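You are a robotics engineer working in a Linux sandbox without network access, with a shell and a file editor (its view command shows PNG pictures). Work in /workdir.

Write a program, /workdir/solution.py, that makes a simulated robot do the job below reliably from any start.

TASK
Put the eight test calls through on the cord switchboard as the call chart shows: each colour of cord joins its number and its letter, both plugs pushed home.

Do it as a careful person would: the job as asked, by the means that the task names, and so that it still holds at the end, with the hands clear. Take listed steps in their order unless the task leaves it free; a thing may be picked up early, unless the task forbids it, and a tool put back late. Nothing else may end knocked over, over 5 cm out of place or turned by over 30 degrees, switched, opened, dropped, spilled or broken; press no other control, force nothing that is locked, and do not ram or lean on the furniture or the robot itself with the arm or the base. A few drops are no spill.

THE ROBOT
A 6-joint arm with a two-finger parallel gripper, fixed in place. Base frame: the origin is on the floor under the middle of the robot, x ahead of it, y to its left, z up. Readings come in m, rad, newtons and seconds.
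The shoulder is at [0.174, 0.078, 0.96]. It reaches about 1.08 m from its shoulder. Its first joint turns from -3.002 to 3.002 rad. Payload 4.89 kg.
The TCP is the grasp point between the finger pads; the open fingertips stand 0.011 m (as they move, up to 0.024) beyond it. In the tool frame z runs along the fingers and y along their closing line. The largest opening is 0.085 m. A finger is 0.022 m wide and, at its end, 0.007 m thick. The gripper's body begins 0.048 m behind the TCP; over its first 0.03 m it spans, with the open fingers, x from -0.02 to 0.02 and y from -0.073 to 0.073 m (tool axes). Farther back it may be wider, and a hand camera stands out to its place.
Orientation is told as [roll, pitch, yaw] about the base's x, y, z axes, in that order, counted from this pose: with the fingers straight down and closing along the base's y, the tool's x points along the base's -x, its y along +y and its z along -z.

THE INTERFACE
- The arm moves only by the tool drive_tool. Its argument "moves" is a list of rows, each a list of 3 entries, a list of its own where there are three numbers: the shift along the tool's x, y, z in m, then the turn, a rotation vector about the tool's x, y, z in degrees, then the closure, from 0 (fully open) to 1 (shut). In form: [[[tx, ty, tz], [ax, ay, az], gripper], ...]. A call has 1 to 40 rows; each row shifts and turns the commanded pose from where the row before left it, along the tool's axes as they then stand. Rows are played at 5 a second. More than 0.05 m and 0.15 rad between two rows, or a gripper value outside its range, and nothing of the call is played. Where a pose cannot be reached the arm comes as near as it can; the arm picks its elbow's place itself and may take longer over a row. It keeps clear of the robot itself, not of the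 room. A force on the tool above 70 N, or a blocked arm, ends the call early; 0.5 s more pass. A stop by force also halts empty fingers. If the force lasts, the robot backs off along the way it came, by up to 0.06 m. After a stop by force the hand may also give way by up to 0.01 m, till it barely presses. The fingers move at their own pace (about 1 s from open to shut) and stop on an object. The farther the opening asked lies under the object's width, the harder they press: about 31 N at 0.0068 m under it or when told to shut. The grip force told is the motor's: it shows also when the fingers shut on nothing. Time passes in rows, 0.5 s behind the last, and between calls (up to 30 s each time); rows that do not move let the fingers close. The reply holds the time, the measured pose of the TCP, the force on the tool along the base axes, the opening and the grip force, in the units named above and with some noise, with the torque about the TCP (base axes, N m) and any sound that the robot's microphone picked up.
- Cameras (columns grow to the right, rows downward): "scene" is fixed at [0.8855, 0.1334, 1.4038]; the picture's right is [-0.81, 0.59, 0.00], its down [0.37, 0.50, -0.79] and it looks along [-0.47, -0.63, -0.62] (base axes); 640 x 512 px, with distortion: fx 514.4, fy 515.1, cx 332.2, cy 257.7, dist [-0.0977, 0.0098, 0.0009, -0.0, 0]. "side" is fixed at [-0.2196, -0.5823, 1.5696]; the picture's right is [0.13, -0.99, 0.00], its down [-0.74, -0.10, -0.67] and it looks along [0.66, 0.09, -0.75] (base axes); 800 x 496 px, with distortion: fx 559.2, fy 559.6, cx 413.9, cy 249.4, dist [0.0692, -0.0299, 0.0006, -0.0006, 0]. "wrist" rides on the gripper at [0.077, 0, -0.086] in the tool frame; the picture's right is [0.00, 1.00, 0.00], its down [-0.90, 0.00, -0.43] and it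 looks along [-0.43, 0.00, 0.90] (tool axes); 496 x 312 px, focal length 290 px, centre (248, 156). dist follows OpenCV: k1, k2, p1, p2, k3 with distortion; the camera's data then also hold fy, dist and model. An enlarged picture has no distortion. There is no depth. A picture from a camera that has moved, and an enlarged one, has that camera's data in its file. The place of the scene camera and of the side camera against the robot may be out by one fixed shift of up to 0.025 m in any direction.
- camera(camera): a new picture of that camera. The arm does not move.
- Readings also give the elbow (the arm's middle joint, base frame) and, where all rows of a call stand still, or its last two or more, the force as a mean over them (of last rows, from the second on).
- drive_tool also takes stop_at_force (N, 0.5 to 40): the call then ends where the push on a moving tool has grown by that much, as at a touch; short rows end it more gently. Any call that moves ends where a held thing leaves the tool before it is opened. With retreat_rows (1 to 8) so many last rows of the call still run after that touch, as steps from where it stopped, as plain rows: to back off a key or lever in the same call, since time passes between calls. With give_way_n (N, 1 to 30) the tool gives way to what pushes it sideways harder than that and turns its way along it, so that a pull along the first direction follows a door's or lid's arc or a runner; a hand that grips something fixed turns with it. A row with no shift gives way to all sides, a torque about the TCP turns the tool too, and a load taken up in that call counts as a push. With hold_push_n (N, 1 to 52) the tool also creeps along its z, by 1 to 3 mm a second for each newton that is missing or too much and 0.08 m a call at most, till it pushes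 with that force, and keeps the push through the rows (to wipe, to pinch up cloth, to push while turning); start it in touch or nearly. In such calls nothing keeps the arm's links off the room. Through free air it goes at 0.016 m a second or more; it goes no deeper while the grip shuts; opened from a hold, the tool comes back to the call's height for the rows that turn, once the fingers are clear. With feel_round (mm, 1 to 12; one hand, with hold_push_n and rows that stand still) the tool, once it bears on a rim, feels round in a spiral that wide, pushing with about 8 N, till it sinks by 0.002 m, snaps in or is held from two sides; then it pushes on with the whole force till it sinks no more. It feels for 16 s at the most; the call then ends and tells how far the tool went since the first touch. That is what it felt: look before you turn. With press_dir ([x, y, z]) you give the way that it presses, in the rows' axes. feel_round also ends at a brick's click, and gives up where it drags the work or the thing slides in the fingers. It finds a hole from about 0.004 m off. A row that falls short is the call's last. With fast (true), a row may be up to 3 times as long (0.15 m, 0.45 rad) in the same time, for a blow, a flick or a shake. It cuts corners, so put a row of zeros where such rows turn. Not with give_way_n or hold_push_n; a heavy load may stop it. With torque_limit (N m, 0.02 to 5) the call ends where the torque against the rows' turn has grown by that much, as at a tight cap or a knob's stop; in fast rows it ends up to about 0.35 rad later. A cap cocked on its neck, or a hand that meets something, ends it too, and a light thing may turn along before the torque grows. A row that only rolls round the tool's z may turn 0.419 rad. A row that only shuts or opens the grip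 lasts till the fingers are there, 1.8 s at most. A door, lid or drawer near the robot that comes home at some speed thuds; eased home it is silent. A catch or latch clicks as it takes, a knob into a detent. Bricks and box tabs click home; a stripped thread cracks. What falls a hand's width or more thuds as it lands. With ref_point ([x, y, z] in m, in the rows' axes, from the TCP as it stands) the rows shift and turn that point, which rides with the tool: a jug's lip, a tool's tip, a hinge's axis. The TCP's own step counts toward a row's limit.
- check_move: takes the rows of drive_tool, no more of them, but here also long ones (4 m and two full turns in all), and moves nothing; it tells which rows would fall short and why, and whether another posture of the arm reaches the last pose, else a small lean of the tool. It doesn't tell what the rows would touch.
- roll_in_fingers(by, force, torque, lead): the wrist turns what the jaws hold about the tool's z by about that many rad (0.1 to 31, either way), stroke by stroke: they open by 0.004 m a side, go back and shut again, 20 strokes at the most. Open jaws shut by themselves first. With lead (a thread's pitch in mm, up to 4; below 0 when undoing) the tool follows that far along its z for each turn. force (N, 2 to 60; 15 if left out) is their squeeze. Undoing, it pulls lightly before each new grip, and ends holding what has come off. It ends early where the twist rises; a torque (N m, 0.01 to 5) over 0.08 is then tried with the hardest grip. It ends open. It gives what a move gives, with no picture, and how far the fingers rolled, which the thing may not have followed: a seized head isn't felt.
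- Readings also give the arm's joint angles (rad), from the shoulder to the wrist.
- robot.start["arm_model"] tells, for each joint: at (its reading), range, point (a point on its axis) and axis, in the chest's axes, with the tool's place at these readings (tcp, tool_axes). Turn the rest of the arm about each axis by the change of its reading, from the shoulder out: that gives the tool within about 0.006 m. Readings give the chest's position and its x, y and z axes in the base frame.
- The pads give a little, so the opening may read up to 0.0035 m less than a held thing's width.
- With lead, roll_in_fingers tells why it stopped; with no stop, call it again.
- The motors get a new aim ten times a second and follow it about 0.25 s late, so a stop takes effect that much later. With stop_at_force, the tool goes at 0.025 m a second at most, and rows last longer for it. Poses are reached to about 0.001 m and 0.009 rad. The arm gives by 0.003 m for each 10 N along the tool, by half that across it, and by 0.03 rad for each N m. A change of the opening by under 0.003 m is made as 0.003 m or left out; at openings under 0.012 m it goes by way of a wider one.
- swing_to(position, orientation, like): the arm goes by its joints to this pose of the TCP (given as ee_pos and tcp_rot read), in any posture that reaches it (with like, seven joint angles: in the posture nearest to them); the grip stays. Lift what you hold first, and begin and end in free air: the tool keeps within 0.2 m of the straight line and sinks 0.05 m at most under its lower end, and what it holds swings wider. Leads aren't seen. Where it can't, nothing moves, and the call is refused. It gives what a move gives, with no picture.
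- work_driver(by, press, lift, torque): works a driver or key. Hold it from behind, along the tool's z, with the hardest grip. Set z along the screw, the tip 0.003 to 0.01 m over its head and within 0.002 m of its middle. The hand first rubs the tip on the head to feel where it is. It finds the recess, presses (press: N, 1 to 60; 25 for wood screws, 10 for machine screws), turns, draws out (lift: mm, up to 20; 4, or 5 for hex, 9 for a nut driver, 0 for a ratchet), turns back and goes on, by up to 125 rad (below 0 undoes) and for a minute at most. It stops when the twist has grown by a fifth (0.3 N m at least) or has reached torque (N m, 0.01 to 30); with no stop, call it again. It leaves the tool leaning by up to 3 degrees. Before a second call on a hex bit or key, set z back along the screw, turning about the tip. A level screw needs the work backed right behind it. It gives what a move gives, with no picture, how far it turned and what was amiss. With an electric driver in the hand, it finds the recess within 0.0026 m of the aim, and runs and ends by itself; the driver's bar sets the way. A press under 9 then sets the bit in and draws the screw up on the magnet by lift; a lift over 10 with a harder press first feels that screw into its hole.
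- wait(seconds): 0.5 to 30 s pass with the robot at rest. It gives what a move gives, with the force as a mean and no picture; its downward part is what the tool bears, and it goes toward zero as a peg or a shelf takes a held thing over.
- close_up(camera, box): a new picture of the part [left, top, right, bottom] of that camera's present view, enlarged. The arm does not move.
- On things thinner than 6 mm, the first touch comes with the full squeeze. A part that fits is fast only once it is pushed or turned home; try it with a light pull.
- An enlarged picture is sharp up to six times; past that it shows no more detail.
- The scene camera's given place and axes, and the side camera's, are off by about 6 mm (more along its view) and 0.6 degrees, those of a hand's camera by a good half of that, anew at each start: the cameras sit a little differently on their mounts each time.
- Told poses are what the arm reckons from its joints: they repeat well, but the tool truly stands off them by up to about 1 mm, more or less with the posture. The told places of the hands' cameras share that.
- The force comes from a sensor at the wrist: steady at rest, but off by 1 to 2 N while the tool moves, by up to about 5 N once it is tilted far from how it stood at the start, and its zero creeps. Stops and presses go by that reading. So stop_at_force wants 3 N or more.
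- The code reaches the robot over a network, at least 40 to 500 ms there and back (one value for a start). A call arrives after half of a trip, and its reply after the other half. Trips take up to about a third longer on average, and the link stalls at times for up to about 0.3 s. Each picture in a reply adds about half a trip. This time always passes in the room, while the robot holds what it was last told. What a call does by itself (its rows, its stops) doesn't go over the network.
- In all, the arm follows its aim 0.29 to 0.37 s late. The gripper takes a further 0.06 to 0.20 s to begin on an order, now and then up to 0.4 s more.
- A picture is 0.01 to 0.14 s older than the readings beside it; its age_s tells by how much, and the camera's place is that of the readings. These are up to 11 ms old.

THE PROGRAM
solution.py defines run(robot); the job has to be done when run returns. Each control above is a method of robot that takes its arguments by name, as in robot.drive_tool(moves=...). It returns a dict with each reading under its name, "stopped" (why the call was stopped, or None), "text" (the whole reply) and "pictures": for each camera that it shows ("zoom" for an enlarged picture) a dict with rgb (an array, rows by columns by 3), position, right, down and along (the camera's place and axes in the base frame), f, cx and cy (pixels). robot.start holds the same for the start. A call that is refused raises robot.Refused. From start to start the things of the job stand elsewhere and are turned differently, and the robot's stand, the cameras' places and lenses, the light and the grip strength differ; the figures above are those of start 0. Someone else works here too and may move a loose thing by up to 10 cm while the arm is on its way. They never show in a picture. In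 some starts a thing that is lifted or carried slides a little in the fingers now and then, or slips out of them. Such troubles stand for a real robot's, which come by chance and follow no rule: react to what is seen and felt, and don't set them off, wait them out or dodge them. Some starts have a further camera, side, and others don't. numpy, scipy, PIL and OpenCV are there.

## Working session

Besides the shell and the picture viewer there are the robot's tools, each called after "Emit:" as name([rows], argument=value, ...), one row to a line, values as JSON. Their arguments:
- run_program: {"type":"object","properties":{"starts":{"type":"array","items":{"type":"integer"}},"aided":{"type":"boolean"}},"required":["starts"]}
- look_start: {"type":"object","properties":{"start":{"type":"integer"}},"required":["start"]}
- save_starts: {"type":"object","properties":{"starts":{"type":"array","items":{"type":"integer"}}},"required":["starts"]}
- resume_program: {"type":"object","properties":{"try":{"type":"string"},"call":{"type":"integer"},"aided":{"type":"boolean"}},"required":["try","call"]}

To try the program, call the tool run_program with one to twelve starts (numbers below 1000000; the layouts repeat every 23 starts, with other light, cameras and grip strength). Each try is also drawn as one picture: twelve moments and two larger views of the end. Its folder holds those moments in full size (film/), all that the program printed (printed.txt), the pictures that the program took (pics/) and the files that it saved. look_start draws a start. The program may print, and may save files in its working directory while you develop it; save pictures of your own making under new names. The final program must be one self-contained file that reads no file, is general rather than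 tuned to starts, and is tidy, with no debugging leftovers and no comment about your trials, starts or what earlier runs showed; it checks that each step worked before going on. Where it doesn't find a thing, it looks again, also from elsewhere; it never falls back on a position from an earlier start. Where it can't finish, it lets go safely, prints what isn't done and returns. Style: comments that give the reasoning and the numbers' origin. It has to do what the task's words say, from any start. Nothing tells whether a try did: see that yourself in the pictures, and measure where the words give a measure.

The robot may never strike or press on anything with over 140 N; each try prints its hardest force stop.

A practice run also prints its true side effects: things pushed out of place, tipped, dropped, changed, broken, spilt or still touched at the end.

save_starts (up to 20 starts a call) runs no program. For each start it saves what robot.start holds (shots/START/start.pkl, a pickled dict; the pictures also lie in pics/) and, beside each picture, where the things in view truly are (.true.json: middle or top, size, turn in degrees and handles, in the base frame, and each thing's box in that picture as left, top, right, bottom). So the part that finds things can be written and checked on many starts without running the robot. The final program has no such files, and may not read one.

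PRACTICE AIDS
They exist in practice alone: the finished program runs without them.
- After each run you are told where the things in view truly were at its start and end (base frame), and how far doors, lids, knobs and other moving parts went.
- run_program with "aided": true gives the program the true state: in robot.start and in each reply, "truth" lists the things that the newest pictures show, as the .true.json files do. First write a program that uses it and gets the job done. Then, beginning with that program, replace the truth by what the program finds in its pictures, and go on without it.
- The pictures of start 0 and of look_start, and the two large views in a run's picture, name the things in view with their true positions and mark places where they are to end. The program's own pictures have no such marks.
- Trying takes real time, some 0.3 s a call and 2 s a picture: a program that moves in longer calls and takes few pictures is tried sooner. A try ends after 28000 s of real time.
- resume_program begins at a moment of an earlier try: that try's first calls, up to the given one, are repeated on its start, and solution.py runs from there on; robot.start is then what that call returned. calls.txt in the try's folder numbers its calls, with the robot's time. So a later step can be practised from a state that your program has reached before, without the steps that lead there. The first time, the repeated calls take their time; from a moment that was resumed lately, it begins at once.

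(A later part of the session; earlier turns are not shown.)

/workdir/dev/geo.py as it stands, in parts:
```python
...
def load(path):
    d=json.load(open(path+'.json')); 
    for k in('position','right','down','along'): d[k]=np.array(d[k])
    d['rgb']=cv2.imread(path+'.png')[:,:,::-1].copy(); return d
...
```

```bash
cd /workdir/dev; cat src/h_job.py; cat held.py; cat devutil.py; cat tr.sh pm.py
```

```text
HANG = 0.34
REACH = 0.25


class Job(Lookout):
    """Plans and makes the moves."""

    def __init__(self, robot):
        super().__init__(robot)
        self.origin = None
        self.setbacks = {}

    # ---- planning

    def grasp_pose(self, grasp):
        return self.arm.pose_at(grasp.position, grasp.yaw, grasp.tilt)

    @staticmethod
    def before(pose):
        return pose.shifted(0.025 * UP - 0.015 * pose.axes[:, 2])

    def workable(self, grasp):
        """The opening with which this grasp can be made, or None."""
        pose = self.grasp_pose(grasp)
        others = [other for other in self.loose if other is not grasp.plug and np.linalg.norm(other.middle - grasp.plug.middle) < 0.15]
        for opening in grasp.openings:
            hand = pose.position + hand_points(opening) @ pose.axes.T
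            if (self.room.clearance(pose, opening) > 0.003 and all(plug_distance(hand, other).min() > 0.001 for other in others)
                    and self.room.way_clear([self.before(pose), pose], opening, 0.002) and self.room.climb(self.before(pose), CRUISE, opening)):
                return opening
        return None

    def upright(self, hold, tip, yaw):
        """The pose that has the held plug upright, with its tip at this place."""
        tilt = hold.lean - np.pi / 2
        return self.arm.pose_at(tip - hand_axes(yaw, tilt) @ hold.tip, yaw, tilt)

    def seat_yaw(self, hold, jack):
        """The heading for the hand at a jack that is nearest to the board's front, or None."""
        for swing in (0, 15, -15, 30, -30, 45, -45, 60, -60, 80, -80):
            yaw = self.front + np.radians(swing)
            home = self.upright(hold, self.board.jack(jack) - PIN_LENGTH * UP, yaw)
            if self.room.clearance(home, 0.024) > 0.003 and self.room.climb(home.shifted(0.05 * UP), CRUISE, HELD):
                return yaw
        return None

    def direct_grasp(self, plugs, jack):
        """The best (grasp, opening) from which one of the plugs can go straight into the jack."""
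        leans = (55, 60, 50) if jack.isdigit() else (45, 55, 35, 28)
        for skew in (0, 8, -8, 15, -15):
            for lean in np.radians(leans):
                for plug in plugs:
                    grasp = Grasp(plug, lean, self.board.table, np.radians(skew))
                    opening = self.workable(grasp)
                    if opening and self.seat_yaw(grasp.hold, jack) is not None:
                        return grasp, opening
        return None

    def any_grasp(self, plugs):
        for by_sleeve, skews in ((False, (0, 12, -12, 25, -25)), (True, (0, 12, -12)), (False, (35, -35))):
            for skew in np.radians(skews):
                for lean in np.radians((20, -20, 35, -35, 8, -8, 50, -50)):
                    for plug in plugs:
                        grasp = Grasp(plug, lean, self.board.table, skew, by_sleeve)
                        opening = self.workable(grasp)
                        if opening:
                            return grasp, opening
        return None

    @staticmethod
    def elbow_room(plug, others):
        """The least gap between a lying plug and other loose plugs with their cords."""
        line = plug.at(np.linspace(0, 0.09, 7))
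        return min([np.linalg.norm(line[:, None] - other.at(np.linspace(0, 0.24, 17)), axis=-1).min() for other in others], default=1)

    def handy(self, plug, lean):
        """The share of places near this one at which a plug could be taken with that lean."""
        astray = [Plug(plug.pose + [*(0.02 * level(way)), 0, 0]) for way in np.arange(4) * np.pi / 2 + self.board.yaw]
        return np.mean([self.room.clearance(self.grasp_pose(Grasp(other, lean, self.board.table)), WIDE) > 0.003 for other in astray])

    def landing(self, colour, jack):
        """Where the far plug of a cord is best laid down, with its tail towards the jack."""
        options, others = [], [plug for plug in self.loose if plug.colour != colour]
        end = self.board.yaw + (0 if self.board.local(self.board.jack(jack))[0] > 0 else np.pi)
        for swing in np.radians(np.arange(-48, 49, 4)):
            middle = self.board.jack(jack) + (REACH - BARREL_MIDDLE) * level(end + swing)
            plug = Plug([*middle[:2], self.board.table + BARREL_R, end + swing, 0], colour)
            merit = (np.clip(self.room.inland(plug.tip) / 0.12, 0, 1) * min(self.room.distance(plug.middle) / 0.08, 1)
                     * min(0.5 + self.elbow_room(plug, others) / 0.08, 1) * (0.7 + 0.3 * self.handy(plug, np.radians(35))))
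            options.append((merit - 0.1 * abs(swing), plug))
        return max(options, key=lambda option: option[0])[1]

    # ---- handling

    def carry(self, *poses, step=0.025):
        width, way = self.arm.width, [self.arm.pose]
        for pose in poses:
            way += way[-1].towards(pose, step, 0.12)
        if not self.arm.move(*[self.room.in_reach(pose) if pose.position[2] > self.board.table + 0.18 else pose for pose in way[1:]]):
            raise Setback("the plug left the fingers or the arm was stopped")
        if self.arm.width < width - 0.002:
            raise Setback("the plug slid in the fingers")

    def pick(self, grasp, opening):
        arm, plug = self.arm, grasp.plug
        arm.opening = max(opening, NARROW)
        self.travel(self.before(self.grasp_pose(grasp)))
        arm.settle(arm.pose)
        view = arm.zoom(plug.at(np.array([-0.015, 0.085])))
        seen = fit_plug([view], plug, on_a_level(0.0025, 0.05))
        self.log("pregrasp", (seen.middle - plug.middle) * 1000, "%.1f q %.2f" % (np.degrees(seen.yaw - plug.yaw), seen.quality))
        if seen.quality < 0.35:
            raise Setback("the plug is no longer where it was")
        if opening < NARROW:
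            arm.grip(opening)
        for raised in (0, 0.0032):
            grasp = Grasp(seen, grasp.lean, self.board.table + raised, grasp.skew, grasp.by_sleeve)
            pose = self.grasp_pose(grasp)
            arm.move(pose.shifted(0.016 * UP), step=0.02)
            idle = arm.force
            arm.move(pose, step=0.004, stop_at_force=8)
            off = arm.position - pose.position
            if off[2] > 0.003:
                arm.move(self.before(pose))
                raise Setback("the fingers came down on something")
            width = arm.grip(0)
            self.log("grip", off * 1000, width, arm.reading["gripper_force"], arm.force - idle)
            if grasp.widths[0] < width < grasp.widths[1]:
                self.origin = pose
                return grasp.hold
            arm.grip(opening)
            arm.move(self.before(pose))
            if not 0 < width - grasp.widths[1] < 0.005:
                break
        raise Setback("the fingers did not close on the barrel alone")

    def lay_down(self, pose):
        self.origin = None
        self.arm.move(self.before(pose), pose.shifted(0.015 * UP), step=0.02)
        self.arm.move(pose.shifted(0.001 * UP), step=0.005, stop_at_force=8)
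        self.arm.grip(NARROW)
        self.arm.move(self.before(self.arm.pose))

    def let_go(self):
        """Put what is still in the fingers back where it came from."""
        if self.origin and self.arm.width > 0.002:
            self.travel(self.before(self.origin), 0.2)
            self.lay_down(self.origin)
        self.origin = None
        self.arm.grip(WIDE)

    def see_hold(self, hold, jack):
        arm = self.arm
        pose = Pose(arm.position, arm.pose.yaw, arm.pose.tilt)
        guess = hold.plug(pose)
        view = arm.zoom(np.vstack([guess.at(np.array([-0.015, 0.075])), around(self.board.jack(jack), 0.012)]))
        ahead, aside = level(pose.yaw), level(pose.yaw + np.pi / 2)
        spread = np.array([[*(0.004 * UP), 0, 0], [*(0.0005 * aside), 0, 0]])
        seen = fit_plug([view], guess, spread.T)
        ring = ring_centre(view, self.board.jack(jack), 0.003)
        shift = seen.tip - hold.plug(pose).tip
        self.log("hand", self.board.axes.T @ shift * 1000, "q %.2f" % seen.quality, "ring",
                 None if ring is None else self.board.axes.T @ (view.on_level(ring, self.board.top)[0] - self.board.jack(jack)) * 1000)

    def enter(self, hold, jack, yaw):
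        """Get the pin into the jack; return the pose at which its tip is level with the board."""
        arm = self.arm
        arm.settle(self.upright(hold, self.board.jack(jack) + 0.015 * UP, yaw))
        self.see_hold(hold, jack)
        for shift in (0, 0.0035, -0.0035, 0.007, -0.007):
            mouth = self.upright(hold, self.board.jack(jack) + shift * level(yaw), yaw)
            if shift:
                arm.move(arm.pose.shifted(0.008 * UP), step=0.01)
                arm.settle(mouth.shifted(0.008 * UP))
            if arm.width < HELD - 0.003:
                break
            idle = arm.force
            went = arm.move(mouth.shifted(-0.011 * UP), step=0.005, stop_at_force=10)
            sunk = mouth.position[2] - arm.position[2]
            self.log("enter" if not shift else "TAP %.1f" % (shift * 1000), round(sunk * 1000, 1), self.board.axes.T @ (arm.force - idle), went)
            if sunk > 0.007:
                return mouth
        arm.move(arm.pose.shifted(0.06 * UP))
        raise Setback("the pin does not find the jack")

    def seat(self, hold, jack, yaw):
        arm = self.arm
        mouth = self.enter(hold, jack, yaw)
        idle = arm.force
        arm.move(mouth.shifted(-(PIN_LENGTH + 0.016) * UP), step=0.005, stop_at_force=35)
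        clicked = "snap" in str(arm.reading.get("heard"))
        self.log("push", round((mouth.position[2] - arm.position[2]) * 1000, 1), self.board.axes.T @ (arm.force - idle), arm.reading.get("heard"), arm.width)
        arm.move(mouth.shifted((arm.position[2] - mouth.position[2]) * UP))
        arm.grip(0.024)
        self.origin = None
        self.room.seated[jack] = hold.colour
        if not clicked or self.always_press:
            self.press_home(jack, arm.pose)
        arm.move(arm.pose.shifted(-0.09 * arm.pose.axes[:, 2]), step=0.02)

    def press_home(self, jack, pose):
        """Push on the barrel's shoulder with the fingertips, which lie round the cord without pinching it."""
        arm = self.arm
        shoulder = self.board.jack(jack) + (BARREL_END - PIN_LENGTH) * UP
        home = Pose(shoulder - pose.axes @ (PAD_CORNER * [-1, 1, 1]), pose.yaw, pose.tilt)
        arm.settle(home.shifted(0.016 * UP))
        arm.grip(0.0085)
        idle = arm.force
        arm.move(home.shifted(-0.025 * UP), step=0.005, stop_at_force=40)
        self.log("press", self.board.axes.T @ (arm.position - home.position) * 1000, self.board.axes.T @ (arm.force - idle), arm.reading.get("heard"), arm.width)
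        arm.move(home.shifted(0.008 * UP))
        arm.grip(0.024)

    def first_plug(self, grasp, opening, jack):
        landing = self.landing(grasp.plug.colour, jack)
        hold = self.pick(grasp, opening)
        yaw = self.seat_yaw(hold, jack) or self.seat_yaw(grasp.hold, jack)

        def over(point, height):
            return self.upright(hold, np.append(point[:2], self.board.table + height), yaw)

        source, hole = grasp.plug.at(0.08), self.board.jack(jack)
        start = landing.tip + 0.03 * level(yaw)
        way = [*self.lift(), over(source, HANG)]
        crossed = np.linspace(source, start, 20)
        if self.room.distance(crossed).min() < 0.04:
            way += [over(source, HANG + 0.17), over(start, HANG + 0.17)]
        self.log("landing", self.board.local(landing.tip), "cross", len(way) > 4)
        self.carry(*way, over(start, HANG))
        self.arm.rest(1.5)
        height = 0.16 if self.room.seated else 0.10
        self.carry(over(start, 0.28), over(0.75 * start + 0.25 * hole, 0.19), over(0.3 * start + 0.7 * hole, height), over(hole, height), step=0.02)
        self.loose = [plug for plug in self.loose if plug.colour != landing.colour] + [landing]
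        self.seat(hold, jack, yaw)

    def lift(self, height=0.22):
        here = self.arm.pose
        return (self.room.climb(here, height, HELD) or [here, self.before(here), self.room.aloft(here, height)])[1:]

    def second_plug(self, grasp, opening, jack):
        hold = self.pick(grasp, opening)
        yaw = self.seat_yaw(hold, jack) or self.seat_yaw(grasp.hold, jack)
        hover = self.upright(hold, self.board.jack(jack) + 0.13 * UP, yaw)
        self.carry(*self.lift(), hover)
        self.seat(hold, jack, yaw)
        self.loose = [plug for plug in self.loose if plug.colour != hold.colour]

    def fetch(self, grasp, opening, jack):
        """Lay a plug that cannot be taken straight to its jack where it can be."""
        plug, options = grasp.plug, []
        others = [other for other in self.loose if other is not plug]
        tether = [self.board.jack(name) for name in self.calls[plug.colour] if name in self.room.seated]
        for x in np.arange(-0.42, 0.43, 0.02):
            for y in np.arange(-0.2, 0.11, 0.02):
                for swing in (0, 0.35, -0.35, 0.7, -0.7):
                    moved = Plug([*self.on_table(x, y), plug.yaw + swing, 0], plug.colour)
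                    cost = np.linalg.norm(moved.middle - plug.middle) + 0.07 * abs(swing)
                    if cost < 0.3 and all(np.linalg.norm(moved.at(PLUG_LENGTH) - hole) < 0.28 for hole in tether):
                        options.append((cost + max(0, 0.045 - self.elbow_room(moved, others)) * 5, len(options), moved))
        lean = np.radians(55 if jack.isdigit() else 35)
        for _, _, moved in sorted(options):
            if self.room.inland(moved.middle) < 0.06 or self.room.distance(moved.tip) < 0.04:
                continue
            # The cord is springy and turns the plug part of the way back.
            sprung = Plug([*moved.middle, (moved.yaw + plug.yaw) / 2, 0])
            down = self.grasp_pose(Grasp(moved, grasp.lean, self.board.table, 0, grasp.by_sleeve))
            if self.handy(moved, lean) == 1 and self.handy(sprung, lean) > 0.7 and self.room.clearance(down, WIDE) > 0.004:
                break
        else:
            raise Setback("no free place on the table")
        self.log("fetch to", self.board.local(moved.tip), round(np.degrees(wrap(moved.yaw - self.board.yaw))))
        self.pick(grasp, opening)
        height = 0.13 if self.room.distance(np.linspace(plug.middle, moved.middle, 10)).min() < 0.04 else 0.06
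        self.carry(*self.lift(height), self.room.aloft(down, height))
        self.lay_down(down)
        self.loose = others + [moved]

    def step(self, colour):
        """Bring this colour's call one step further."""
        jack = self.open_jacks(colour)[0]
        known = sorted((plug.middle for plug in self.loose if plug.colour == colour), key=lambda spot: self.board.local(spot)[1])
        if known and np.linalg.norm(known[0] - known[-1]) > 0.1:
            known = known[self.setbacks.get(colour, 0) % 2:][:1]
        plugs = self.locate(colour, np.append(np.mean(known, axis=0)[:2], self.board.table + BARREL_R)) if known else []
        self.log("located", colour, [(self.board.local(p.tip).round(3).tolist(), round(np.degrees(wrap(p.yaw - self.board.yaw))), round(np.degrees(p.dip))) for p in plugs])
        if not plugs:
            self.survey()
            raise Setback(f"no loose {colour} plug in sight")
        plugs.sort(key=lambda plug: self.board.local(plug.middle)[1])
        direct = self.direct_grasp(plugs, jack)
        if direct:
            self.log("direct", jack, np.degrees([direct[0].lean, direct[0].skew]), direct[1])
            (self.first_plug if len(self.open_jacks(colour)) == 2 else self.second_plug)(*direct, jack)
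            return
        other = self.any_grasp(plugs[::-1])
        if other is None:
            raise Setback(f"no way to take hold of a {colour} plug")
        self.log("fetch", np.degrees([other[0].lean, other[0].skew]), other[1], "SLEEVE" * other[0].by_sleeve)
        self.fetch(*other, jack)

    def urgency(self, colour):
        """Sorts the cords: begun ones first, then those that lie on top, on their jack's side, and nearest the middle."""
        place = self.board.local(self.board.jack(self.calls[colour][0]))[0]
        sides = [self.board.local(plug.middle)[0] for plug in self.loose if plug.colour == colour]
        return (self.setbacks.get(colour, 0) // 4, len(self.open_jacks(colour)), not sides, colour not in self.free,
                place * sum(sides) < 0, abs(place))

    def connect(self):
        current = None
        for _ in range(60):
            pending = [colour for colour in self.calls if self.open_jacks(colour) and self.setbacks.get(colour, 0) < self.patience]
            if not pending:
                return
            try:
                if current not in pending or self.setbacks.get(current, 0) % 4 == 3:
                    self.survey()
                    current = min(pending, key=self.urgency)
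                self.step(current)
            except Setback as setback:
                self.log("SETBACK", current, setback)
                self.film(self.board.centre, 0.45)
                self.setbacks[current] = self.setbacks.get(current, 0) + 1
                self.let_go()
from devutil import *
RING1,RING2,REAR,BR,PR=0.0085,0.0142,0.0635,0.00725,0.0032
def edge_table(RING1=RING1,RING2=RING2,REAR=REAR,BR=BR,PR=PR,SH=0.030):
    """rows: back, radius, angle round the axis (from facing the camera), kind"""
    n=9; rows=[]; kinds=[]; names=[]
    line=lambda a,b:np.linspace(a,b,n); one=np.ones(n)
    for side in (-1,1):
        for r,a,b in ((PR,0.016,0.021),(PR,0.022,0.028),(BR,0.0315,0.036),(BR,0.0365,0.041),(BR,0.043,0.052),(BR,0.053,0.061)):
            rows.append([line(a,b),r*one,side*np.pi/2*one]); kinds.append(0); names.append('s%d%+d'%(a*1000,side))
    for back,r,a,b,k in ((RING1,PR,-.8,.8,2),(RING2,PR,-.8,0,2),(RING2,PR,0,.8,2),(SH,BR,-1.1,-.55,1),(SH,BR,-.3,.3,1),(SH,BR,.55,1.1,1),(REAR,BR,-1,-.4,3),(REAR,BR,-.3,.3,3),(REAR,BR,.4,1,3)):
        rows.append([back*one,r*one,line(a,b)]); kinds.append(k); names.append('a%d%+.1f'%(back*1000,(a+b)/2))
    return np.array(rows).transpose(1,0,2),np.array(kinds),names
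EDGES,KINDS,NAMES=edge_table()
def edge_points(poses,camera,EDGES=EDGES):
    back,radius,angle=EDGES[...,None]
    axis=pin_direction(poses[:,3],poses[:,4])[:,None,None]; middle=poses[:,None,None,:3]
    across=np.cross(axis,camera-middle); far=np.linalg.norm(across,axis=-1,keepdims=True); across=across/far
    facing=np.cross(across,axis); side=(KINDS==0)[:,None,None]
    angle=angle-side*np.sign(angle)*radius/far
    pts=middle+(BARREL_MIDDLE-back)*axis+radius*(np.cos(angle)*facing+np.sin(angle)*across)
    return pts,np.where(side,np.sign(angle)*across,-axis)
def strength(view,pts,nrm,offs,gap):
    """(poses,edges,offsets)"""
    def col(d):
        P=pts[:,:,None]+(offs+d)[:,None,None]*nrm[:,:,None]
        px=view.pixels(P); return view.sample(px.reshape(-1,px.shape[-2]*px.shape[-3],2)).reshape(*P.shape).mean(-2)
    a,b,c=col(-gap),col(gap),col(0); k=KINDS[:,None]
    step=np.linalg.norm(b-a,axis=-1); dark=(np.minimum(col(-2*gap-0.0003),col(2*gap+0.0003))-c).sum(-1)/1.7
    return np.where(k==2,np.maximum(dark,0),np.where(k==3,np.maximum((b-a).sum(-1)/1.7,0),step))
GRIP=0.058
def posed(guess,x):
    """x: slide, lift, aside, skew, pitch about the grip"""
    x=np.atleast_2d(x); axis=pin_direction(x[:,3],x[:,4])
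    return np.column_stack([guess.at(GRIP)+x[:,:3]+(GRIP-BARREL_MIDDLE)*axis,x[:,3:]])
SPREAD=np.array([0.003,0.0005,0.0012,0.03,0.08])
def fit_held(view,guess,EDGES=EDGES,info=None):
    random=np.random.default_rng(0); mean,root=np.zeros(5),np.eye(5); tries=300
    for gap in np.linspace(0.0012,0.0004,8):
        steps=mean+random.normal(size=(tries,5))@root.T
        s=strength(view,*edge_points(posed(guess,steps*SPREAD),view.position,EDGES),np.zeros(1),gap)[...,0]
        merit=(s/(s+25))@np.where(KINDS==0,0.6,1)-0.08*np.sum(steps**2,1)
        elite=steps[np.argsort(-merit)[:tries//8]]
        root=np.linalg.cholesky((elite-mean).T@(elite-mean)/len(elite)*0.7+0.3*root@root.T); mean=elite.mean(0)
    x=mean
    for search in (0.0008,0.0004):
        offs=np.linspace(-2*search,2*search,65)
        pts,nrm=edge_points(posed(guess,x*SPREAD),view.position,EDGES)
        s=strength(view,pts,nrm,offs,0.00022)[0]; s=cv2.GaussianBlur(s,(0,1),0.0001/(offs[1]-offs[0]),sigmaY=0.01) if 0 else s
        k=np.argmax(s*np.exp(-0.5*(offs/search)**2),1); near=abs(offs-offs[k][:,None])<0.00035
        top=(s*near).max(1); w=np.maximum(s-0.6*top[:,None],0)*near+1e-9; at=(w@offs)/w.sum(1)
        seen=view.pixels(pts[0]+at[:,None,None]*nrm[0]); d=view.pixels(pts[0]+0.001*nrm[0])-view.pixels(pts[0]); d=d/np.sum(d*d,-1,keepdims=True)*0.001
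        sig=np.hypot(0.00004,0.0015/(top+1))
        def miss(x): return np.sum((seen-view.pixels(edge_points(posed(guess,x*SPREAD),view.position,EDGES)[0][0]))*d,-1).mean(1)
        f=least_squares(lambda x:np.append(miss(x)/sig,0.7*x),x,loss='cauchy',f_scale=1.5); x=f.x
    m=miss(x); wt=1/(1+(m/sig/1.5)**2)
    J=f.jac; cov=np.linalg.inv(J.T@J+1e-6*np.eye(5)); t=np.array([0,0,SPREAD[2],0,-GRIP*SPREAD[4]])
    if info is not None: info.update(miss=m,top=top,sig=sig,x=x*SPREAD,sd=np.sqrt(t@cov@t),ok=(abs(m)<0.0002)&(top>10))
    return Plug(posed(guess,x*SPREAD)[0])
def framed(s):
    v=loadpic(s['path']).remount(s['mount']); tip=s['jack']+0.015*UP
    y=unit(v.axes[:,0]*[1,1,0]); R=np.column_stack([-UP,y,np.cross(-UP,y)])
    if (v.position-tip)@R[:,2]<0: R=R*[1,-1,-1]
    v.position=R.T@(v.position-tip); v.axes=R.T@v.axes
    return v,Plug([-BARREL_MIDDLE,0,0,0,0])
if __name__=='__main__':
    import sys,time
    S=pickle.load(open('hover.pkl','rb')); I=[]; t0=time.time()
    E=edge_table(*[float(a)/1000 for a in sys.argv[1:]])[0]
    for s in S:
        v,g=framed(s); i={}; p=fit_held(v,g,E,i); i['tip']=p.tip; I.append(i)
    print((time.time()-t0)/len(S)); pickle.dump(I,open('heldfit.pkl','wb'))
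    np.set_printoptions(precision=2)
    M=np.array([np.where(i['top']>15,i['miss'],np.nan) for i in I])*1000
    for n,m,sd,t in zip(NAMES,np.nanmedian(M,0),np.nanmedian(abs(M-np.nanmedian(M,0)),0)*1.5,np.median([i['top'] for i in I],0)): print('%s %.3f %.3f %.0f'%(n,m,sd,t),end=' | ')
    print()
    for lo,hi in ((0,40),(40,47),(47,70)):
        G=np.array([np.r_[i['tip']*1000,i['x'][:3]*1000,np.degrees(i['x'][3:]),i['sd']*1000] for s,i in zip(S,I) if s['res']==0 and lo<s['lean']<hi and i['ok'].sum()>13])
        print(len(G),np.median(G,0),1.5*np.median(abs(G-np.median(G,0)),0))
    for s,i in zip(S,I):
        if s['res']!=0 or abs(i['tip'][2])>0.003 or i['ok'].sum()<=13: print(s['run'][-2:],s['call'],s['col'][:3],s['lean'],'res',s['res'],s['first'],'tip',i['tip']*1000,'pitch %.1f skew %.1f sd %.1f ok %d'%(np.degrees(i['x'][4]),np.degrees(i['x'][3]),i['sd']*1000,i['ok'].sum()))
import pickle, numpy as np, cv2, json, glob
from lib import *
def mkview(t):
    rgb,told,focal,centre=t[:4]
    v=View(dict(rgb=rgb,position=told[0],right=told[1][:,0],down=told[1][:,1],along=told[1][:,2],f=focal[0],fy=focal[1],cx=centre[0]+.5,cy=centre[1]+.5))
    return v
def loadpic(path):
    d=json.load(open(path+'.json')); d['rgb']=cv2.imread(path+'.png')[:,:,::-1].copy(); return View(d)
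def tile(ims,cols):
    H=max(i.shape[0] for i in ims); W=max(i.shape[1] for i in ims)
    rows=(len(ims)+cols-1)//cols
    out=np.zeros((H*rows,W*cols,3),np.uint8)
    for k,i in enumerate(ims):
        out[(k//cols)*H:(k//cols)*H+i.shape[0],(k%cols)*W:(k%cols)*W+i.shape[1]]=np.clip(i,0,255)
    return out
def save(name,ims,cols): cv2.imwrite(name,tile(ims,cols)[:,:,::-1])
np.set_printoptions(precision=4,suppress=True,linewidth=160)
S11=(1,3,4,5,6,9,11,12,16,18,19,21)
def load11(s):
    V,pose,mount=pickle.load(open(f'../runs/011_start{s}/views.pkl','rb'))
    return [mkview(v).remount(mount) for v in V],Board(*pose),mount
def truth(s):
    out={}
    for f in glob.glob(f'../shots/{s}/pics/*.true.json'):
        for t in json.load(open(f))['things']:
            if 'plug' in t['name']: out[(t['name'].split()[0],tuple(t['centre']))]=t
    return [(k[0],t) for k,t in out.items()]
def runstate(run):
    pose,mount,foot,yaw=pickle.load(open(f'../runs/{run}/state.pkl','rb')); return Board(*pose),mount
def runpic(run,n,mount):
    f=glob.glob(f'../runs/{run}/pics/{n:03d}_*.png')[0][:-4]
    return loadpic(f).remount(mount)
def picmap(run):
    fs=[f[:-4] for f in sorted(glob.glob(f'/workdir/runs/{run}/pics/*.png'),key=lambda f:int(f.split('/')[-1].split('_')[0])) if '/000_' not in f]
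    cs=[int(l.split()[1]) for l in open(f'/workdir/runs/{run}/piclist.txt')]
    assert len(fs)==len(cs),(len(fs),len(cs))
    return dict(zip(cs,fs))
def callpic(run,c):
    m=picmap(run); k=max(x for x in m if x<=c); return loadpic(m[k]).remount(runstate(run)[1]) if 1 else None
def jobat(run,c):
    S=pickle.load(open(f'/workdir/runs/{run}/states.pkl','rb')); st=pickle.loads(S[max(k for k in S if k<=c)])
    s=int(run.split('start')[1].split('_')[0])
    class R: start=pickle.load(open(f'/workdir/runs/{run}/start.pkl' if run>'014' else f'/workdir/shots/{s}/start.pkl','rb'))
    j=Job(R); j.log=print; j.room=Room(j.arm.kinematics,Board(*st['board'])); j.room.chart=Chart(*st['chart']); j.room.outline=st['outline']; j.room.seated=st['seated']; j.calls=st['calls']
    j.loose=[Plug(*p) for p in st['loose']]; j.arm.mount=st['mount']; return j
def scatter(sets,title,W=420):
    im=np.full((W,W,3),255,np.uint8); A=np.vstack([s for s,_ in sets]); lo,hi=A.min(0),A.max(0)
    for s,c in sets:
        for p in s:
            q=(p-lo)/(hi-lo)*(W-40)+20; cv2.circle(im,(int(q[0]),int(W-q[1])),1,c,-1)
    cv2.putText(im,'%s x %.2f..%.2f y %.2f..%.2f'%(title,lo[0],hi[0],lo[1],hi[1]),(3,14),0,0.45,(0,0,0),1); return im
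#!/bin/bash
# trouble lines with context
for r in "$@"; do echo "== $r"; grep -v "raise\|pregrasp" /workdir/runs/$r/log.txt | grep -B${B:-3} -A${A:-0} "SETBACK\|call \|TAP" | cut -c1-165; done
from devutil import *
import sys
# pm.py cols width run:call,call ...
ims=[]
for a in sys.argv[3:]:
    run,cs=a.split(':'); m=picmap(run)
    for c in cs.split(','):
        k=max(x for x in m if x<=int(c)); im=cv2.imread(m[k]+'.png')[:,:,::-1]; w=int(sys.argv[2])
        im=cv2.resize(im,(w,int(im.shape[0]*w/im.shape[1])),interpolation=cv2.INTER_AREA)
        cv2.putText(im,run.split('start')[1]+':%d'%k,(3,14),0,0.5,(255,255,0),1); ims.append(im)
save('m0.png',ims,int(sys.argv[1]))
```

```bash
cd /workdir/runs; ls; cut -c1-150 014_start28/log.txt | head -70; ls 014_start28
```

```text
003_start0
004_start0
005_start0
005_start4
006_start0
007_start0
008_start0
009_start0
010_start0
010_start10
011_start1
011_start11
011_start12
011_start16
011_start18
011_start19
011_start21
011_start3
011_start4
011_start5
011_start6
011_start9
012_start0
012_start1
012_start2
012_start9
013_start1
013_start18
013_start9
014_start26
014_start27
014_start28
014_start29
014_start30
014_start31
014_start33
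014_start34
014_start35
014_start36
014_start39
014_start48
015_start36
016_start36
017_start27
018_start26
019_start31
[14 t21] board [0.4569, -0.539, 0.8001, 0.8013] [-1.54, 3.1, -3.07, 0.57, 8.42, 3.71] err 0.15 [16, 10, 12, 16, 12, 10]
[19 t30] chart 0.64 weakest 0.98 red1C blu2A yel3F gre4B whi5H ora6D pur7E bla8G
[37 t52] survey red0.61 red0.50 blu0.63 blu0.62 yel0.55 yel0.53 gre0.65 gre0.52 whi0.57 whi0.48 ora0.58 ora0.58 pur0.63 pur0.57 covered {'white', 'blu
[41 t60]   raise 0.85 0.86 z 0.4 dip 1.8
[41 t60]   raise 0.85 0.84 z 0.2 dip 1.4
[41 t60] located green [([0.244, 0.112, -0.053], -178, 0), ([0.245, 0.068, -0.053], -178, 0)]
[41 t60] direct 4 [55.0, 0.0] 0.03
[46 t71] pregrasp [-0.11, -1.15, 0.0] -0.3 q 0.90
[49 t76] grip [-0.26, -0.66, 0.34] 0.0144 32.3 [0.5, 0.5, -1.1]
[49 t76] landing [0.19, -0.22, -0.05] cross False
[56 t95] hand [-0.46, 0.0, 0.83] q 0.85 ring [-0.01, -0.4, 0.0]
[57 t98] enter 10.7 [-0.7, 0.15, 0.9] True
[58 t100] push 32.1 [4.87, 3.6, 29.3] snap 0.0144
[65 t112]   raise 0.77 0.82 z -0.5 dip 1.6
[65 t112] located green [([0.232, -0.193, -0.053], -17, 0)]
[65 t112] fetch [-20.0, -12.0] 0.03 
[65 t112] fetch to [0.18, -0.21, -0.05] -17
[70 t124] pregrasp [-0.1, -0.27, 0.0] -0.0 q 0.95
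[73 t129] grip [0.44, -0.21, 0.9] 0.0148 31.7 [-0.2, 0.8, 4.0]
[82 t145]   raise 0.90 0.91 z 0.1 dip 3.6
[82 t145] located green [([0.186, -0.213, -0.053], -19, 0)]
[82 t145] direct B [45.0, 0.0] 0.03
[87 t156] pregrasp [0.03, -0.35, 0.0] 0.7 q 0.92
[90 t160] grip [-0.13, -0.24, -0.24] 0.0148 31.4 [-0.2, 0.7, 0.0]
[95 t172] hand [-0.07, -0.0, -0.71] q 0.83 ring [0.12, -0.51, 0.0]
[96 t174] enter 10.1 [0.34, -1.07, 3.5] True
[97 t176] push 36.5 [0.21, -0.36, 18.8] snap 0.0148
[112 t204] survey red0.62 red0.50 blu0.64 blu0.62 yel0.49 yel0.48 whi0.57 whi0.52 ora0.60 ora0.59 pur0.64 pur0.60 covered {'white'}
[116 t213]   raise 0.87 0.87 z 1.9 dip 2.6
[116 t213]   raise 0.87 0.86 z 1.6 dip 2.3
[116 t213] located orange [([-0.131, -0.184, -0.052], -19, 1), ([-0.117, -0.142, -0.052], -19, 1)]
[116 t213] direct 6 [55.0, 0.0] 0.03
[121 t227] pregrasp [0.23, -0.54, 0.0] 0.4 q 0.89
[124 t232] grip [-0.02, -0.15, 0.13] 0.0144 31.8 [0.2, -0.4, 0.9]
[124 t232] landing [-0.31, -0.07, -0.05] cross False
[131 t251] hand [0.05, -0.0, -0.48] q 0.80 ring [-0.14, -0.36, 0.0]
[132 t254] enter 9.6 [-0.22, -0.35, 3.2] True
[133 t256] push 33.7 [2.96, 3.98, 21.4] snap 0.0144
[140 t268]   raise 0.85 0.87 z -0.2 dip 1.7
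[140 t268] located orange [([-0.278, -0.067, -0.053], 171, 0)]
[140 t268] direct D [28.0, 8.0] 0.03
[145 t277] pregrasp [0.25, -0.93, 0.0] 0.1 q 0.92
[148 t282] grip [-0.13, -0.39, 0.16] 0.0148 31.7 [0.1, -0.7, 0.5]
[153 t292] hand [-0.18, 0.0, 0.86] q 0.86 ring [0.33, -0.79, 0.0]
[154 t295] enter 10.6 [0.77, -0.37, 2.5] True
[155 t297] push 38.4 [2.14, 1.24, 18.8] snap 0.0148
[170 t325] survey red0.57 red0.53 blu0.63 blu0.60 yel0.52 yel0.51 whi0.48 whi0.46 pur0.60 pur0.53 bla0.34 covered {'black', 'white'}
[174 t332]   raise 0.86 0.84 z -0.0 dip 1.0
[174 t332]   raise 0.82 0.80 z -0.6 dip 2.6
[174 t332] located blue [([0.121, -0.103, -0.053], 165, 0), ([0.119, -0.128, -0.053], 150, 0)]
[174 t332] direct 2 [55.0, 0.0] 0.03
[179 t345] pregrasp [-0.41, 0.05, 0.0] -0.4 q 0.90
[182 t350] grip [0.51, -0.08, -0.56] 0.0144 31.8 [0.5, 0.4, 0.7]
[182 t350] landing [0.34, -0.1, -0.05] cross False
[189 t369] hand [-0.09, 0.0, -0.41] q 0.48 ring [0.07, -0.94, 0.0]
[190 t371] enter 10.1 [0.0, 0.0, 3.0] True
[191 t374] push 31.1 [1.99, 0.68, 27.2] snap 0.0144
[198 t384]   raise 0.85 0.84 z -0.4 dip 0.5
[198 t384] located blue [([0.285, -0.093, -0.053], 2, 0)]
[198 t384] direct A [35.0, 0.0] 0.03
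[203 t394] pregrasp [-0.03, 0.49, 0.0] -0.3 q 0.95
[206 t399] grip [0.01, -0.32, 0.24] 0.0148 31.8 [-0.9, 0.8, 0.8]
[211 t409] hand [0.17, -0.0, -0.53] q 0.86 ring [-0.0, -1.01, 0.0]
[212 t412] enter 9.6 [0.22, 0.63, 3.9] True
[213 t414] push 36.3 [0.41, -0.86, 17.4] snap 0.0148
[228 t442] survey red0.60 red0.59 yel0.54 yel0.53 whi0.49 whi0.44 pur0.66 pur0.63 covered set()
[232 t450]   raise 0.87 0.82 z 1.5 dip 3.3
[232 t450]   raise 0.87 0.83 z 1.4 dip 3.1
[232 t450] located white [([0.227, -0.183, -0.053], -178, 2), ([0.225, -0.14, -0.053], -178, 2)]
[232 t450] direct 5 [55.0, 0.0] 0.03
calls.txt
film
film.png
log.txt
piclist.txt
pics
printed.txt
solution.py
start.pkl
state.pkl
states.pkl
```

View /workdir/start0/pics/000_scene.png

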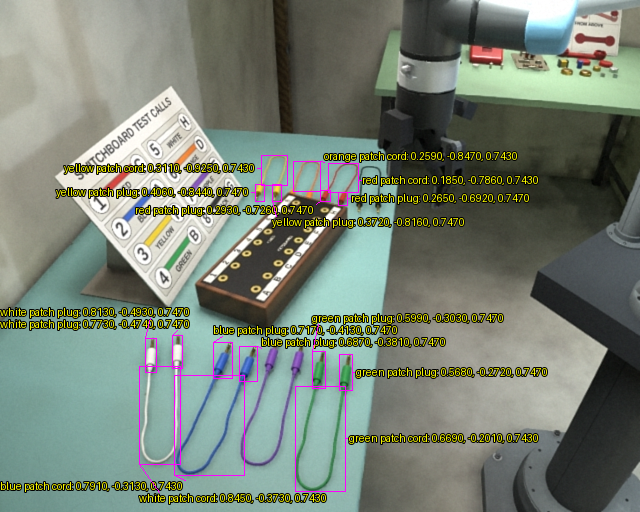

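View /workdir/runs/014_start28/film.png

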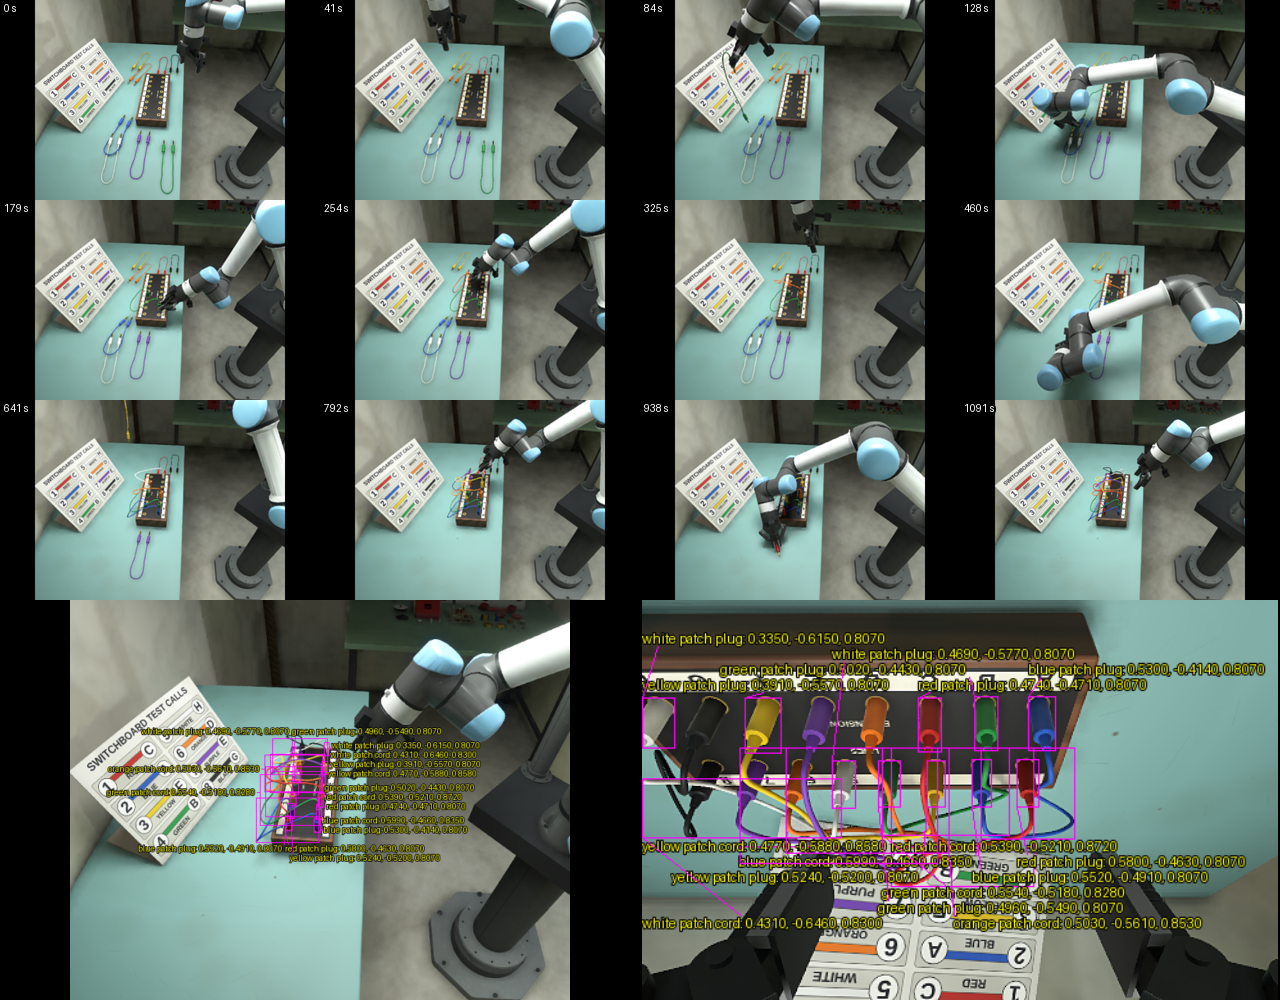

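```bash
cd /workdir/runs; for r in 014_*; do echo $r $(grep -c "direct" $r/log.txt) direct $(grep -c "fetch to" $r/log.txt) fetch $(grep -c "TAP" $r/log.txt) tap $(grep -c " press " $r/log.txt) press $(grep -c " push " $r/log.txt) push; done; cat 014_*/log.txt | grep " push " | awk '{print $4, $7, $8, $9}' | tr -d ']' | sort -n | awk '{printf "%s/%s/%s ", $1,$2,$3}'; echo; cat 014_*/log.txt | grep " press " | cut -c1-110; nproc
```

```text
014_start26 21 direct 4 fetch 8 tap 1 press 14 push
014_start27 5 direct 2 fetch 0 tap 0 press 4 push
014_start28 16 direct 2 fetch 0 tap 0 press 16 push
014_start29 14 direct 1 fetch 0 tap 1 press 14 push
014_start30 25 direct 6 fetch 22 tap 0 press 14 push
014_start31 17 direct 3 fetch 0 tap 0 press 14 push
014_start33 17 direct 1 fetch 4 tap 1 press 16 push
014_start34 15 direct 4 fetch 0 tap 0 press 15 push
014_start35 9 direct 4 fetch 9 tap 1 press 7 push
014_start36 2 direct 0 fetch 0 tap 0 press 2 push
014_start39 17 direct 7 fetch 4 tap 0 press 16 push
014_start48 19 direct 2 fetch 8 tap 2 press 15 push
10.5/-1.4/None 17.8/3.3/None 27.6/-9.2/None 29.9/27.6/snap 30.3/27.3/snap 30.3/31.9/snap 30.4/28.4/snap 30.4/29.8/snap 30.5/25.8/snap 30.5/26.7/snap 30.6/26.3/snap 30.6/27.5/snap 30.6/28.5/snap 30.6/31.7/snap 30.7/26.8/snap 30.7/27.7/snap 30.7/28.0/snap 30.7/28.0/snap 30.8/27.7/snap 30.8/29.2/snap 30.9/26.1/snap 30.9/30.3/snap 31.0/27.2/snap 31.0/28.8/snap 31.0/29.2/snap 31.0/32.3/snap 31.0/33.6/snap 31.1/27.2/snap 31.1/30.5/snap 31.1/31.1/snap 31.1/31.4/snap 31.1/32.1/snap 31.2/25.7/snap 31.2/26.7/snap 31.2/27.7/snap 31.2/28.1/snap 31.2/28.6/snap 31.3/26.1/snap 31.3/27.4/snap 31.3/30.7/snap 31.4/24.9/snap 31.4/26.7/snap 31.4/27.0/snap 31.4/27.6/snap 31.4/27.9/snap 31.4/31.0/snap 31.5/30.2/snap 31.5/30.9/snap 31.6/23.6/snap 31.6/26.4/snap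 31.6/27.0/snap 31.6/31.2/snap 31.7/33.9/snap 31.8/23.2/snap 31.8/25.0/snap 31.8/27.3/snap 31.8/27.4/snap 31.8/28.4/snap 31.8/28.6/snap 31.8/30.4/snap 31.9/28.4/snap 31.9/28.5/snap 31.9/28.8/snap 31.9/30.5/snap 32.0/25.6/snap 32.0/27.0/snap 32.0/30.2/snap 32.1/27.8/snap 32.1/29.3/snap 32.1/31.7/snap 32.2/28.4/snap 32.2/31.7/snap 32.3/23.4/snap 32.3/25.1/snap 32.3/26.6/snap 32.4/27.2/snap 32.4/31.3/snap 32.5/25.4/snap 32.5/26.0/snap 32.5/30.6/snap 32.5/34.0/snap 32.8/28.5/snap 32.9/24.0/snap 32.9/29.6/snap 32.9/30.7/snap 33.2/32.4/snap 33.3/20.8/snap 33.3/23.9/snap 33.3/30.4/snap 33.4/29.4/snap 33.4/30.1/snap 33.4/30.4/snap 33.4/30.6/snap 33.6/27.4/snap 33.7/21.4/snap 33.7/27.3/snap 33.7/28.6/snap 33.7/32.0/snap 33.8/29.2/snap 33.9/22.5/snap 34.0/23.9/snap 34.1/20.3/snap 34.1/22.2/snap 34.2/30.5/snap 34.3/27.7/snap 34.4/29.1/snap 34.4/30.6/snap 34.6/22.1/snap 34.7/20.2/snap 34.7/22.2/snap 34.9/18.7/snap 34.9/19.6/snap 35.3/21.5/snap 35.3/27.7/snap 35.6/29.5/snap 35.7/21.7/snap 36.0/20.5/snap 36.1/19.5/snap 36.1/20.7/snap 36.2/21.3/snap 36.3/17.4/snap 36.3/20.7/snap 36.4/19.4/snap 36.5/18.8/snap 36.5/21.1/None 36.7/19.4/snap 36.8/19.3/snap 36.9/20.0/snap 37.0/18.8/snap 37.0/19.1/snap 37.1/20.0/snap 37.3/18.4/snap 37.4/17.7/snap 37.5/16.3/snap 37.6/18.8/snap 37.6/20.7/snap 37.6/21.5/snap 37.7/19.1/snap 37.7/19.6/snap 37.7/21.0/snap 37.8/19.5/snap 38.3/19.3/None 38.4/18.8/snap 38.5/17.5/snap 38.7/16.8/snap 38.7/19.8/snap 39.6/9.1/None 
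[218 t380] press [-1.12, 3.55, 15.61] [1.97, 2.4, -5.4] None 0.0073
[145 t281] press [-0.04, 1.26, -0.82] [1.03, 2.43, 3.1] snap 0.0096
[187 t334] press [-0.17, 1.21, -1.59] [-0.05, -0.42, 35.4] snap 0.0088
[267 t436] press [0.08, 0.8, 2.26] [-0.05, 3.47, 6.8] None 0.0085
[97 t157] press [0.04, 0.88, -0.77] [1.13, 2.17, 4.3] snap 0.0085
[317 t570] press [-0.17, 0.17, -0.39] [-0.0, 1.42, 2.7] snap 0.0087
2
```

```bash
cd /workdir/runs; cat 01[234]_*/log.txt | grep SETBACK | cut -d' ' -f5- | sort | uniq -c | sort -rn; cat 01[234]_*/log.txt | grep "   call" | cut -d' ' -f6- | sed 's/\[[-0-9., ]*\] [0-9.]*$//' | cut -c1-100 | sort | uniq -c | sort -rn | head; grep -h pregrasp 01[234]_*/log.txt | awk '{gsub(/[\[\],]/,""); if ($4*$4+$5*$5>9 || $9<0.5) print}' | head -20; python3 -c "
import json,glob
print({t['name'] for f in glob.glob('/workdir/shots/*/pics/*.true.json') for t in json.load(open(f))['things']})"
cd /workdir/dev; cat > t30.py <<'E'
import re,glob,ast
for f in sorted(glob.glob('../runs/014_*/log.txt')):
    L=open(f).read().split('\n'); out=[]
    for k,l in enumerate(L):
        if ' landing ' in l:
            land=ast.literal_eval(re.search(r'landing (\[.*\])',l).group(1)); j=[x for x in L[:k] if 'direct' in x][-1].split()[3]
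            for m in L[k+1:]:
                if 'SETBACK' in m: break
                if 'located' in m:
                    p=ast.literal_eval(m[m.index(' [(')+1:]) if ' [(' in m else None
                    nxt=L[L.index(m)+1].split()[2][:1]
                    if p: out.append('%s(%d,%d)>(%d,%d,%d)%s'%(j,land[0]*100,land[1]*100,p[0][0][0]*100,p[0][0][1]*100,p[0][1],nxt))
                    else: out.append(j+' none')
                    break
    print(f[-10:-8],' '.join(out))
E
python3 t30.py
```

```text
     58 the arm was stopped on its way
     21 the fingers came down on something
     12 the pin does not find the jack
     10 no way to take hold of a white plug
      6 the plug slipped in the fingers or the arm was stopped
      6 no way to take hold of a blue plug
      6 no loose black plug in sight
      6 no free place on the table
      4 no way to take hold of a yellow plug
      2 the fingers did not close on the barrel alone
      2 pin missed the jack
      2 no loose white plug in sight
      1 the plug left the fingers or the arm was stopped
      1 no loose yellow plug in sight
      1 no loose purple plug in sight
     72 None REACH None 
      8 None  None 
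      5 stopped in row 5: the force on the tool changed by as much as was asked; the commanded pose now lies
      1 stopped in row 4: the force on the tool changed by as much as was asked; the commanded pose now lies
      1 stopped in row 3: the force on the tool changed by as much as was asked; the commanded pose now lies
      1 stopped in row 1: the held thing left the tool; the commanded pose is now the measured one  None 
      1 None REACH snap 
{'blue patch plug', 'orange patch cord', 'green patch cord', 'yellow patch plug', 'green patch plug', 'blue patch cord', 'yellow patch cord', 'white patch plug', 'red patch plug', 'red patch cord', 'white patch cord'}
26 6(-31,-4)>(-26,-4,158)f 2(34,2)>(29,1,48)d 8(-39,-4)>(-32,-4,161)d 5(-22,-18)>(-23,-15,-168)d 3(31,-3)>(28,-2,25)d 7(-35,-4)>(-30,-5,169)d 1(39,-3)>(33,-3,23)d
27 2(35,-4)>(33,-4,9)d 5(-19,-22)>(-18,-23,-155)f
28 4(19,-22)>(23,-19,-17)f 6(-31,-7)>(-27,-6,171)d 2(34,-10)>(28,-9,2)d 5(-27,-5)>(-24,-6,169)f 3(28,-12)>(28,-7,16)d 7(-35,-5)>(-29,-6,175)d 1(39,-3)>(34,-3,23)d 8(-39,-4)>(-32,-3,160)d
29 4(19,-22)>(22,-23,-33)d 2(35,-7)>(29,-6,13)d 5(-27,-2)>(-25,-1,152)d 3(31,-7)>(30,-8,7)d 6(-31,-3)>(-30,0,145)d 7(-35,-4)>(-31,-2,171)d 1(39,-4)>(32,-2,25)d
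30 6(-31,-7)>(-32,-8,175)d 2(35,-7)>(29,-6,11)d 8(-39,-7)>(-32,-5,173)d 5(-27,-5)>(-24,-5,165)f 3(30,-9)>(30,-8,4)d 1(38,-9)>(33,-7,13)d 4(23,-17)>(22,-11,-5)f 7(-35,-4)>(-32,1,145)d
31 4(21,-20)>(24,-18,-20)d 6(-31,-3)>(-29,0,143)d 2(32,-15)>(28,-12,-4)d 8(-39,-2)>(-32,-3,162)d 7(-35,-2)>(-31,-2,164)d 1(39,-4)>(32,-6,7)d 5(-27,-3)>(-24,-5,164)f
33 4(24,-15)>(27,-17,-14)d 6(-31,-3)>(-29,0,145)d 2(34,-9)>(29,-8,7)d 8(-39,-3)>(-32,-4,161)d 5(-27,-3)>(-24,-5,165)f 3(30,-9)>(30,-8,7)d 7(-35,-3)>(-29,-5,171)d 1(39,-4)>(32,-4,10)d
34 4(26,-9)>(27,-8,3)d 6(-30,-9)>(-27,-7,176)d 8(-38,-10)>(-33,-8,174)d 5(-24,-15)>(-22,-16,-164)f 2(33,-12)>(31,-11,-5)d 3(30,-10)>(27,-8,8)d 7(-34,-10)>(-29,-7,174)d 1(39,-3)>(33,-3,12)d
35 6(-31,-3)>(-28,-1,150)f 4(27,-2)>(33,-3,-4)f 2(35,-4)>(29,-5,11)S 8(-39,-4)>(-33,-6,170)d
36 6(-31,-2)>(-30,0,154)d
39 4(24,-15)>(25,-11,1)f 2(35,-3)>(30,-5,9)d 5(-24,-15)>(-22,-15,-167)d 8(-39,-4)>(-30,0,154)d 3(31,-3)>(25,-2,44)f 7(-35,-3)>(-31,-2,170)d 1(39,-3)>(35,-6,11)d 6(-28,-12)>(-30,-12,-173)d
48 8(-39,-3)>(-40,-4,169)d 5 none 1(39,-3)>(32,-4,10)d 4(27,-4)>(24,-6,11)f 6(-31,0)>(-29,3,139)d 2(35,-3)>(34,-1,18)d 3(30,2)>(29,1,22)d 7(-35,-4)>(-18,-1,58)d
```

```bash
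cd /workdir/runs; grep -B4 -A1 "left the tool" 01[234]_*/log.txt | cut -c1-170; cd ../dev; cat t23.py | head -50; python3 - <<'E'
import pickle
s=pickle.load(open('/workdir/shots/0/start.pkl','rb')); print(s.keys()); print(s['arm_model']['range'])
E
```

```text
014_start29/log.txt-[136 t264] hand [0.24, -0.0, 0.17] q 0.93 ring [0.01, 0.21, 0.0]
014_start29/log.txt-[137 t267] enter 10.3 [0.47, -0.52, 1.8] True
014_start29/log.txt-[138 t270] push 38.3 [0.77, -0.11, 19.3] None 0.0149
014_start29/log.txt-[145 t281] press [-0.04, 1.26, -0.82] [1.03, 2.43, 3.1] snap 0.0096
014_start29/log.txt:   call 146 stopped in row 1: the held thing left the tool; the commanded pose is now the measured one  None [-0.2, 1.2, 0.2] 0.0124
014_start29/log.txt-[160 t310] survey red0.60 red0.58 yel0.56 yel0.53 whi0.53 whi0.51 ora0.47 ora0.40 pur0.58 pur0.53 covered {'orange'}
from devutil import *
T=[l.split() for l in open('../runs/017_start27/printed.txt') if l[:2] in('1.','0.')]
st=pickle.load(open('../runs/014_start27/start.pkl','rb')); K=Kinematics(st)
def J(q1,r,z):
    o,s=level(q1),level(q1+np.pi/2); w=np.append(K.foot[:2],z)+(r+K.knuckle)*o+K.offset*s
    return K.solve(w-K.hand*UP,hand_axes(q1+np.pi,0))[1]
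rows=[]
for l in T:
    z=float(l[0])
    for r,v in zip(np.arange(0.2,0.76,0.05),l[1:]):
        if v not in('-','ok') and 0.95<z<1.42 and float(v)>-2.05: rows.append((r,z,float(v),J(float(v),r,z)))
def gap(j,p):
    e,f=j[0,:2],j[1,:2]; t=np.clip((p[:2]-e)@(f-e)/((f-e)@(f-e)),0,1); n=np.linalg.norm
    return min(n(e+t*(f-e)-p[:2])-p[2],n(e-p[:2])-p[3],n(f-p[:2])-p[4])
f=least_squares(lambda p:[gap(r[3],p) for r in rows],[-0.107,-0.17,0.076,0.11,0.114],bounds=([-0.16,-0.25,0.03,0.05,0.05],[-0.03,-0.1,0.15,0.2,0.2])); print(f.x,np.abs(f.fun).max(),f.fun.std())
d=np.load('gb.npz')
for n in('good','bad'):
    X=d[n]; X=X[(X[:,4]<2.55)&(X[:,11]>0.88)&(np.hypot(X[:,18]-0.06,X[:,19])>0.3)&(X[:,2]<2.7)&(X[:,11]<1.43)]
    print(n,np.percentile([gap(x[6:12].reshape(2,3),f.x) for x in X],[0,1,99,100]))

for r,g in zip(rows,f.fun):
    if abs(g)>0.006: print(r[:3],round(g,3),np.hypot(*(r[3][0]-K.foot)[:2]).round(2))
dict_keys(['stopped', 'text', 't', 'ee_pos', 'tcp_rot', 'wrist_force', 'moment', 'width', 'gripper_force', 'joint angles', 'elbow', 'chest position', 'chest axes', 'pictures', 'arm_model'])
[[-2.96706, 2.96706], [-1.65806, 1.95477], [0.0, 0.0], [0.03491, 2.86234], [-1.15192, 4.76475], [-2.96706, 2.96706], [-3.05433, 3.05433]]
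```

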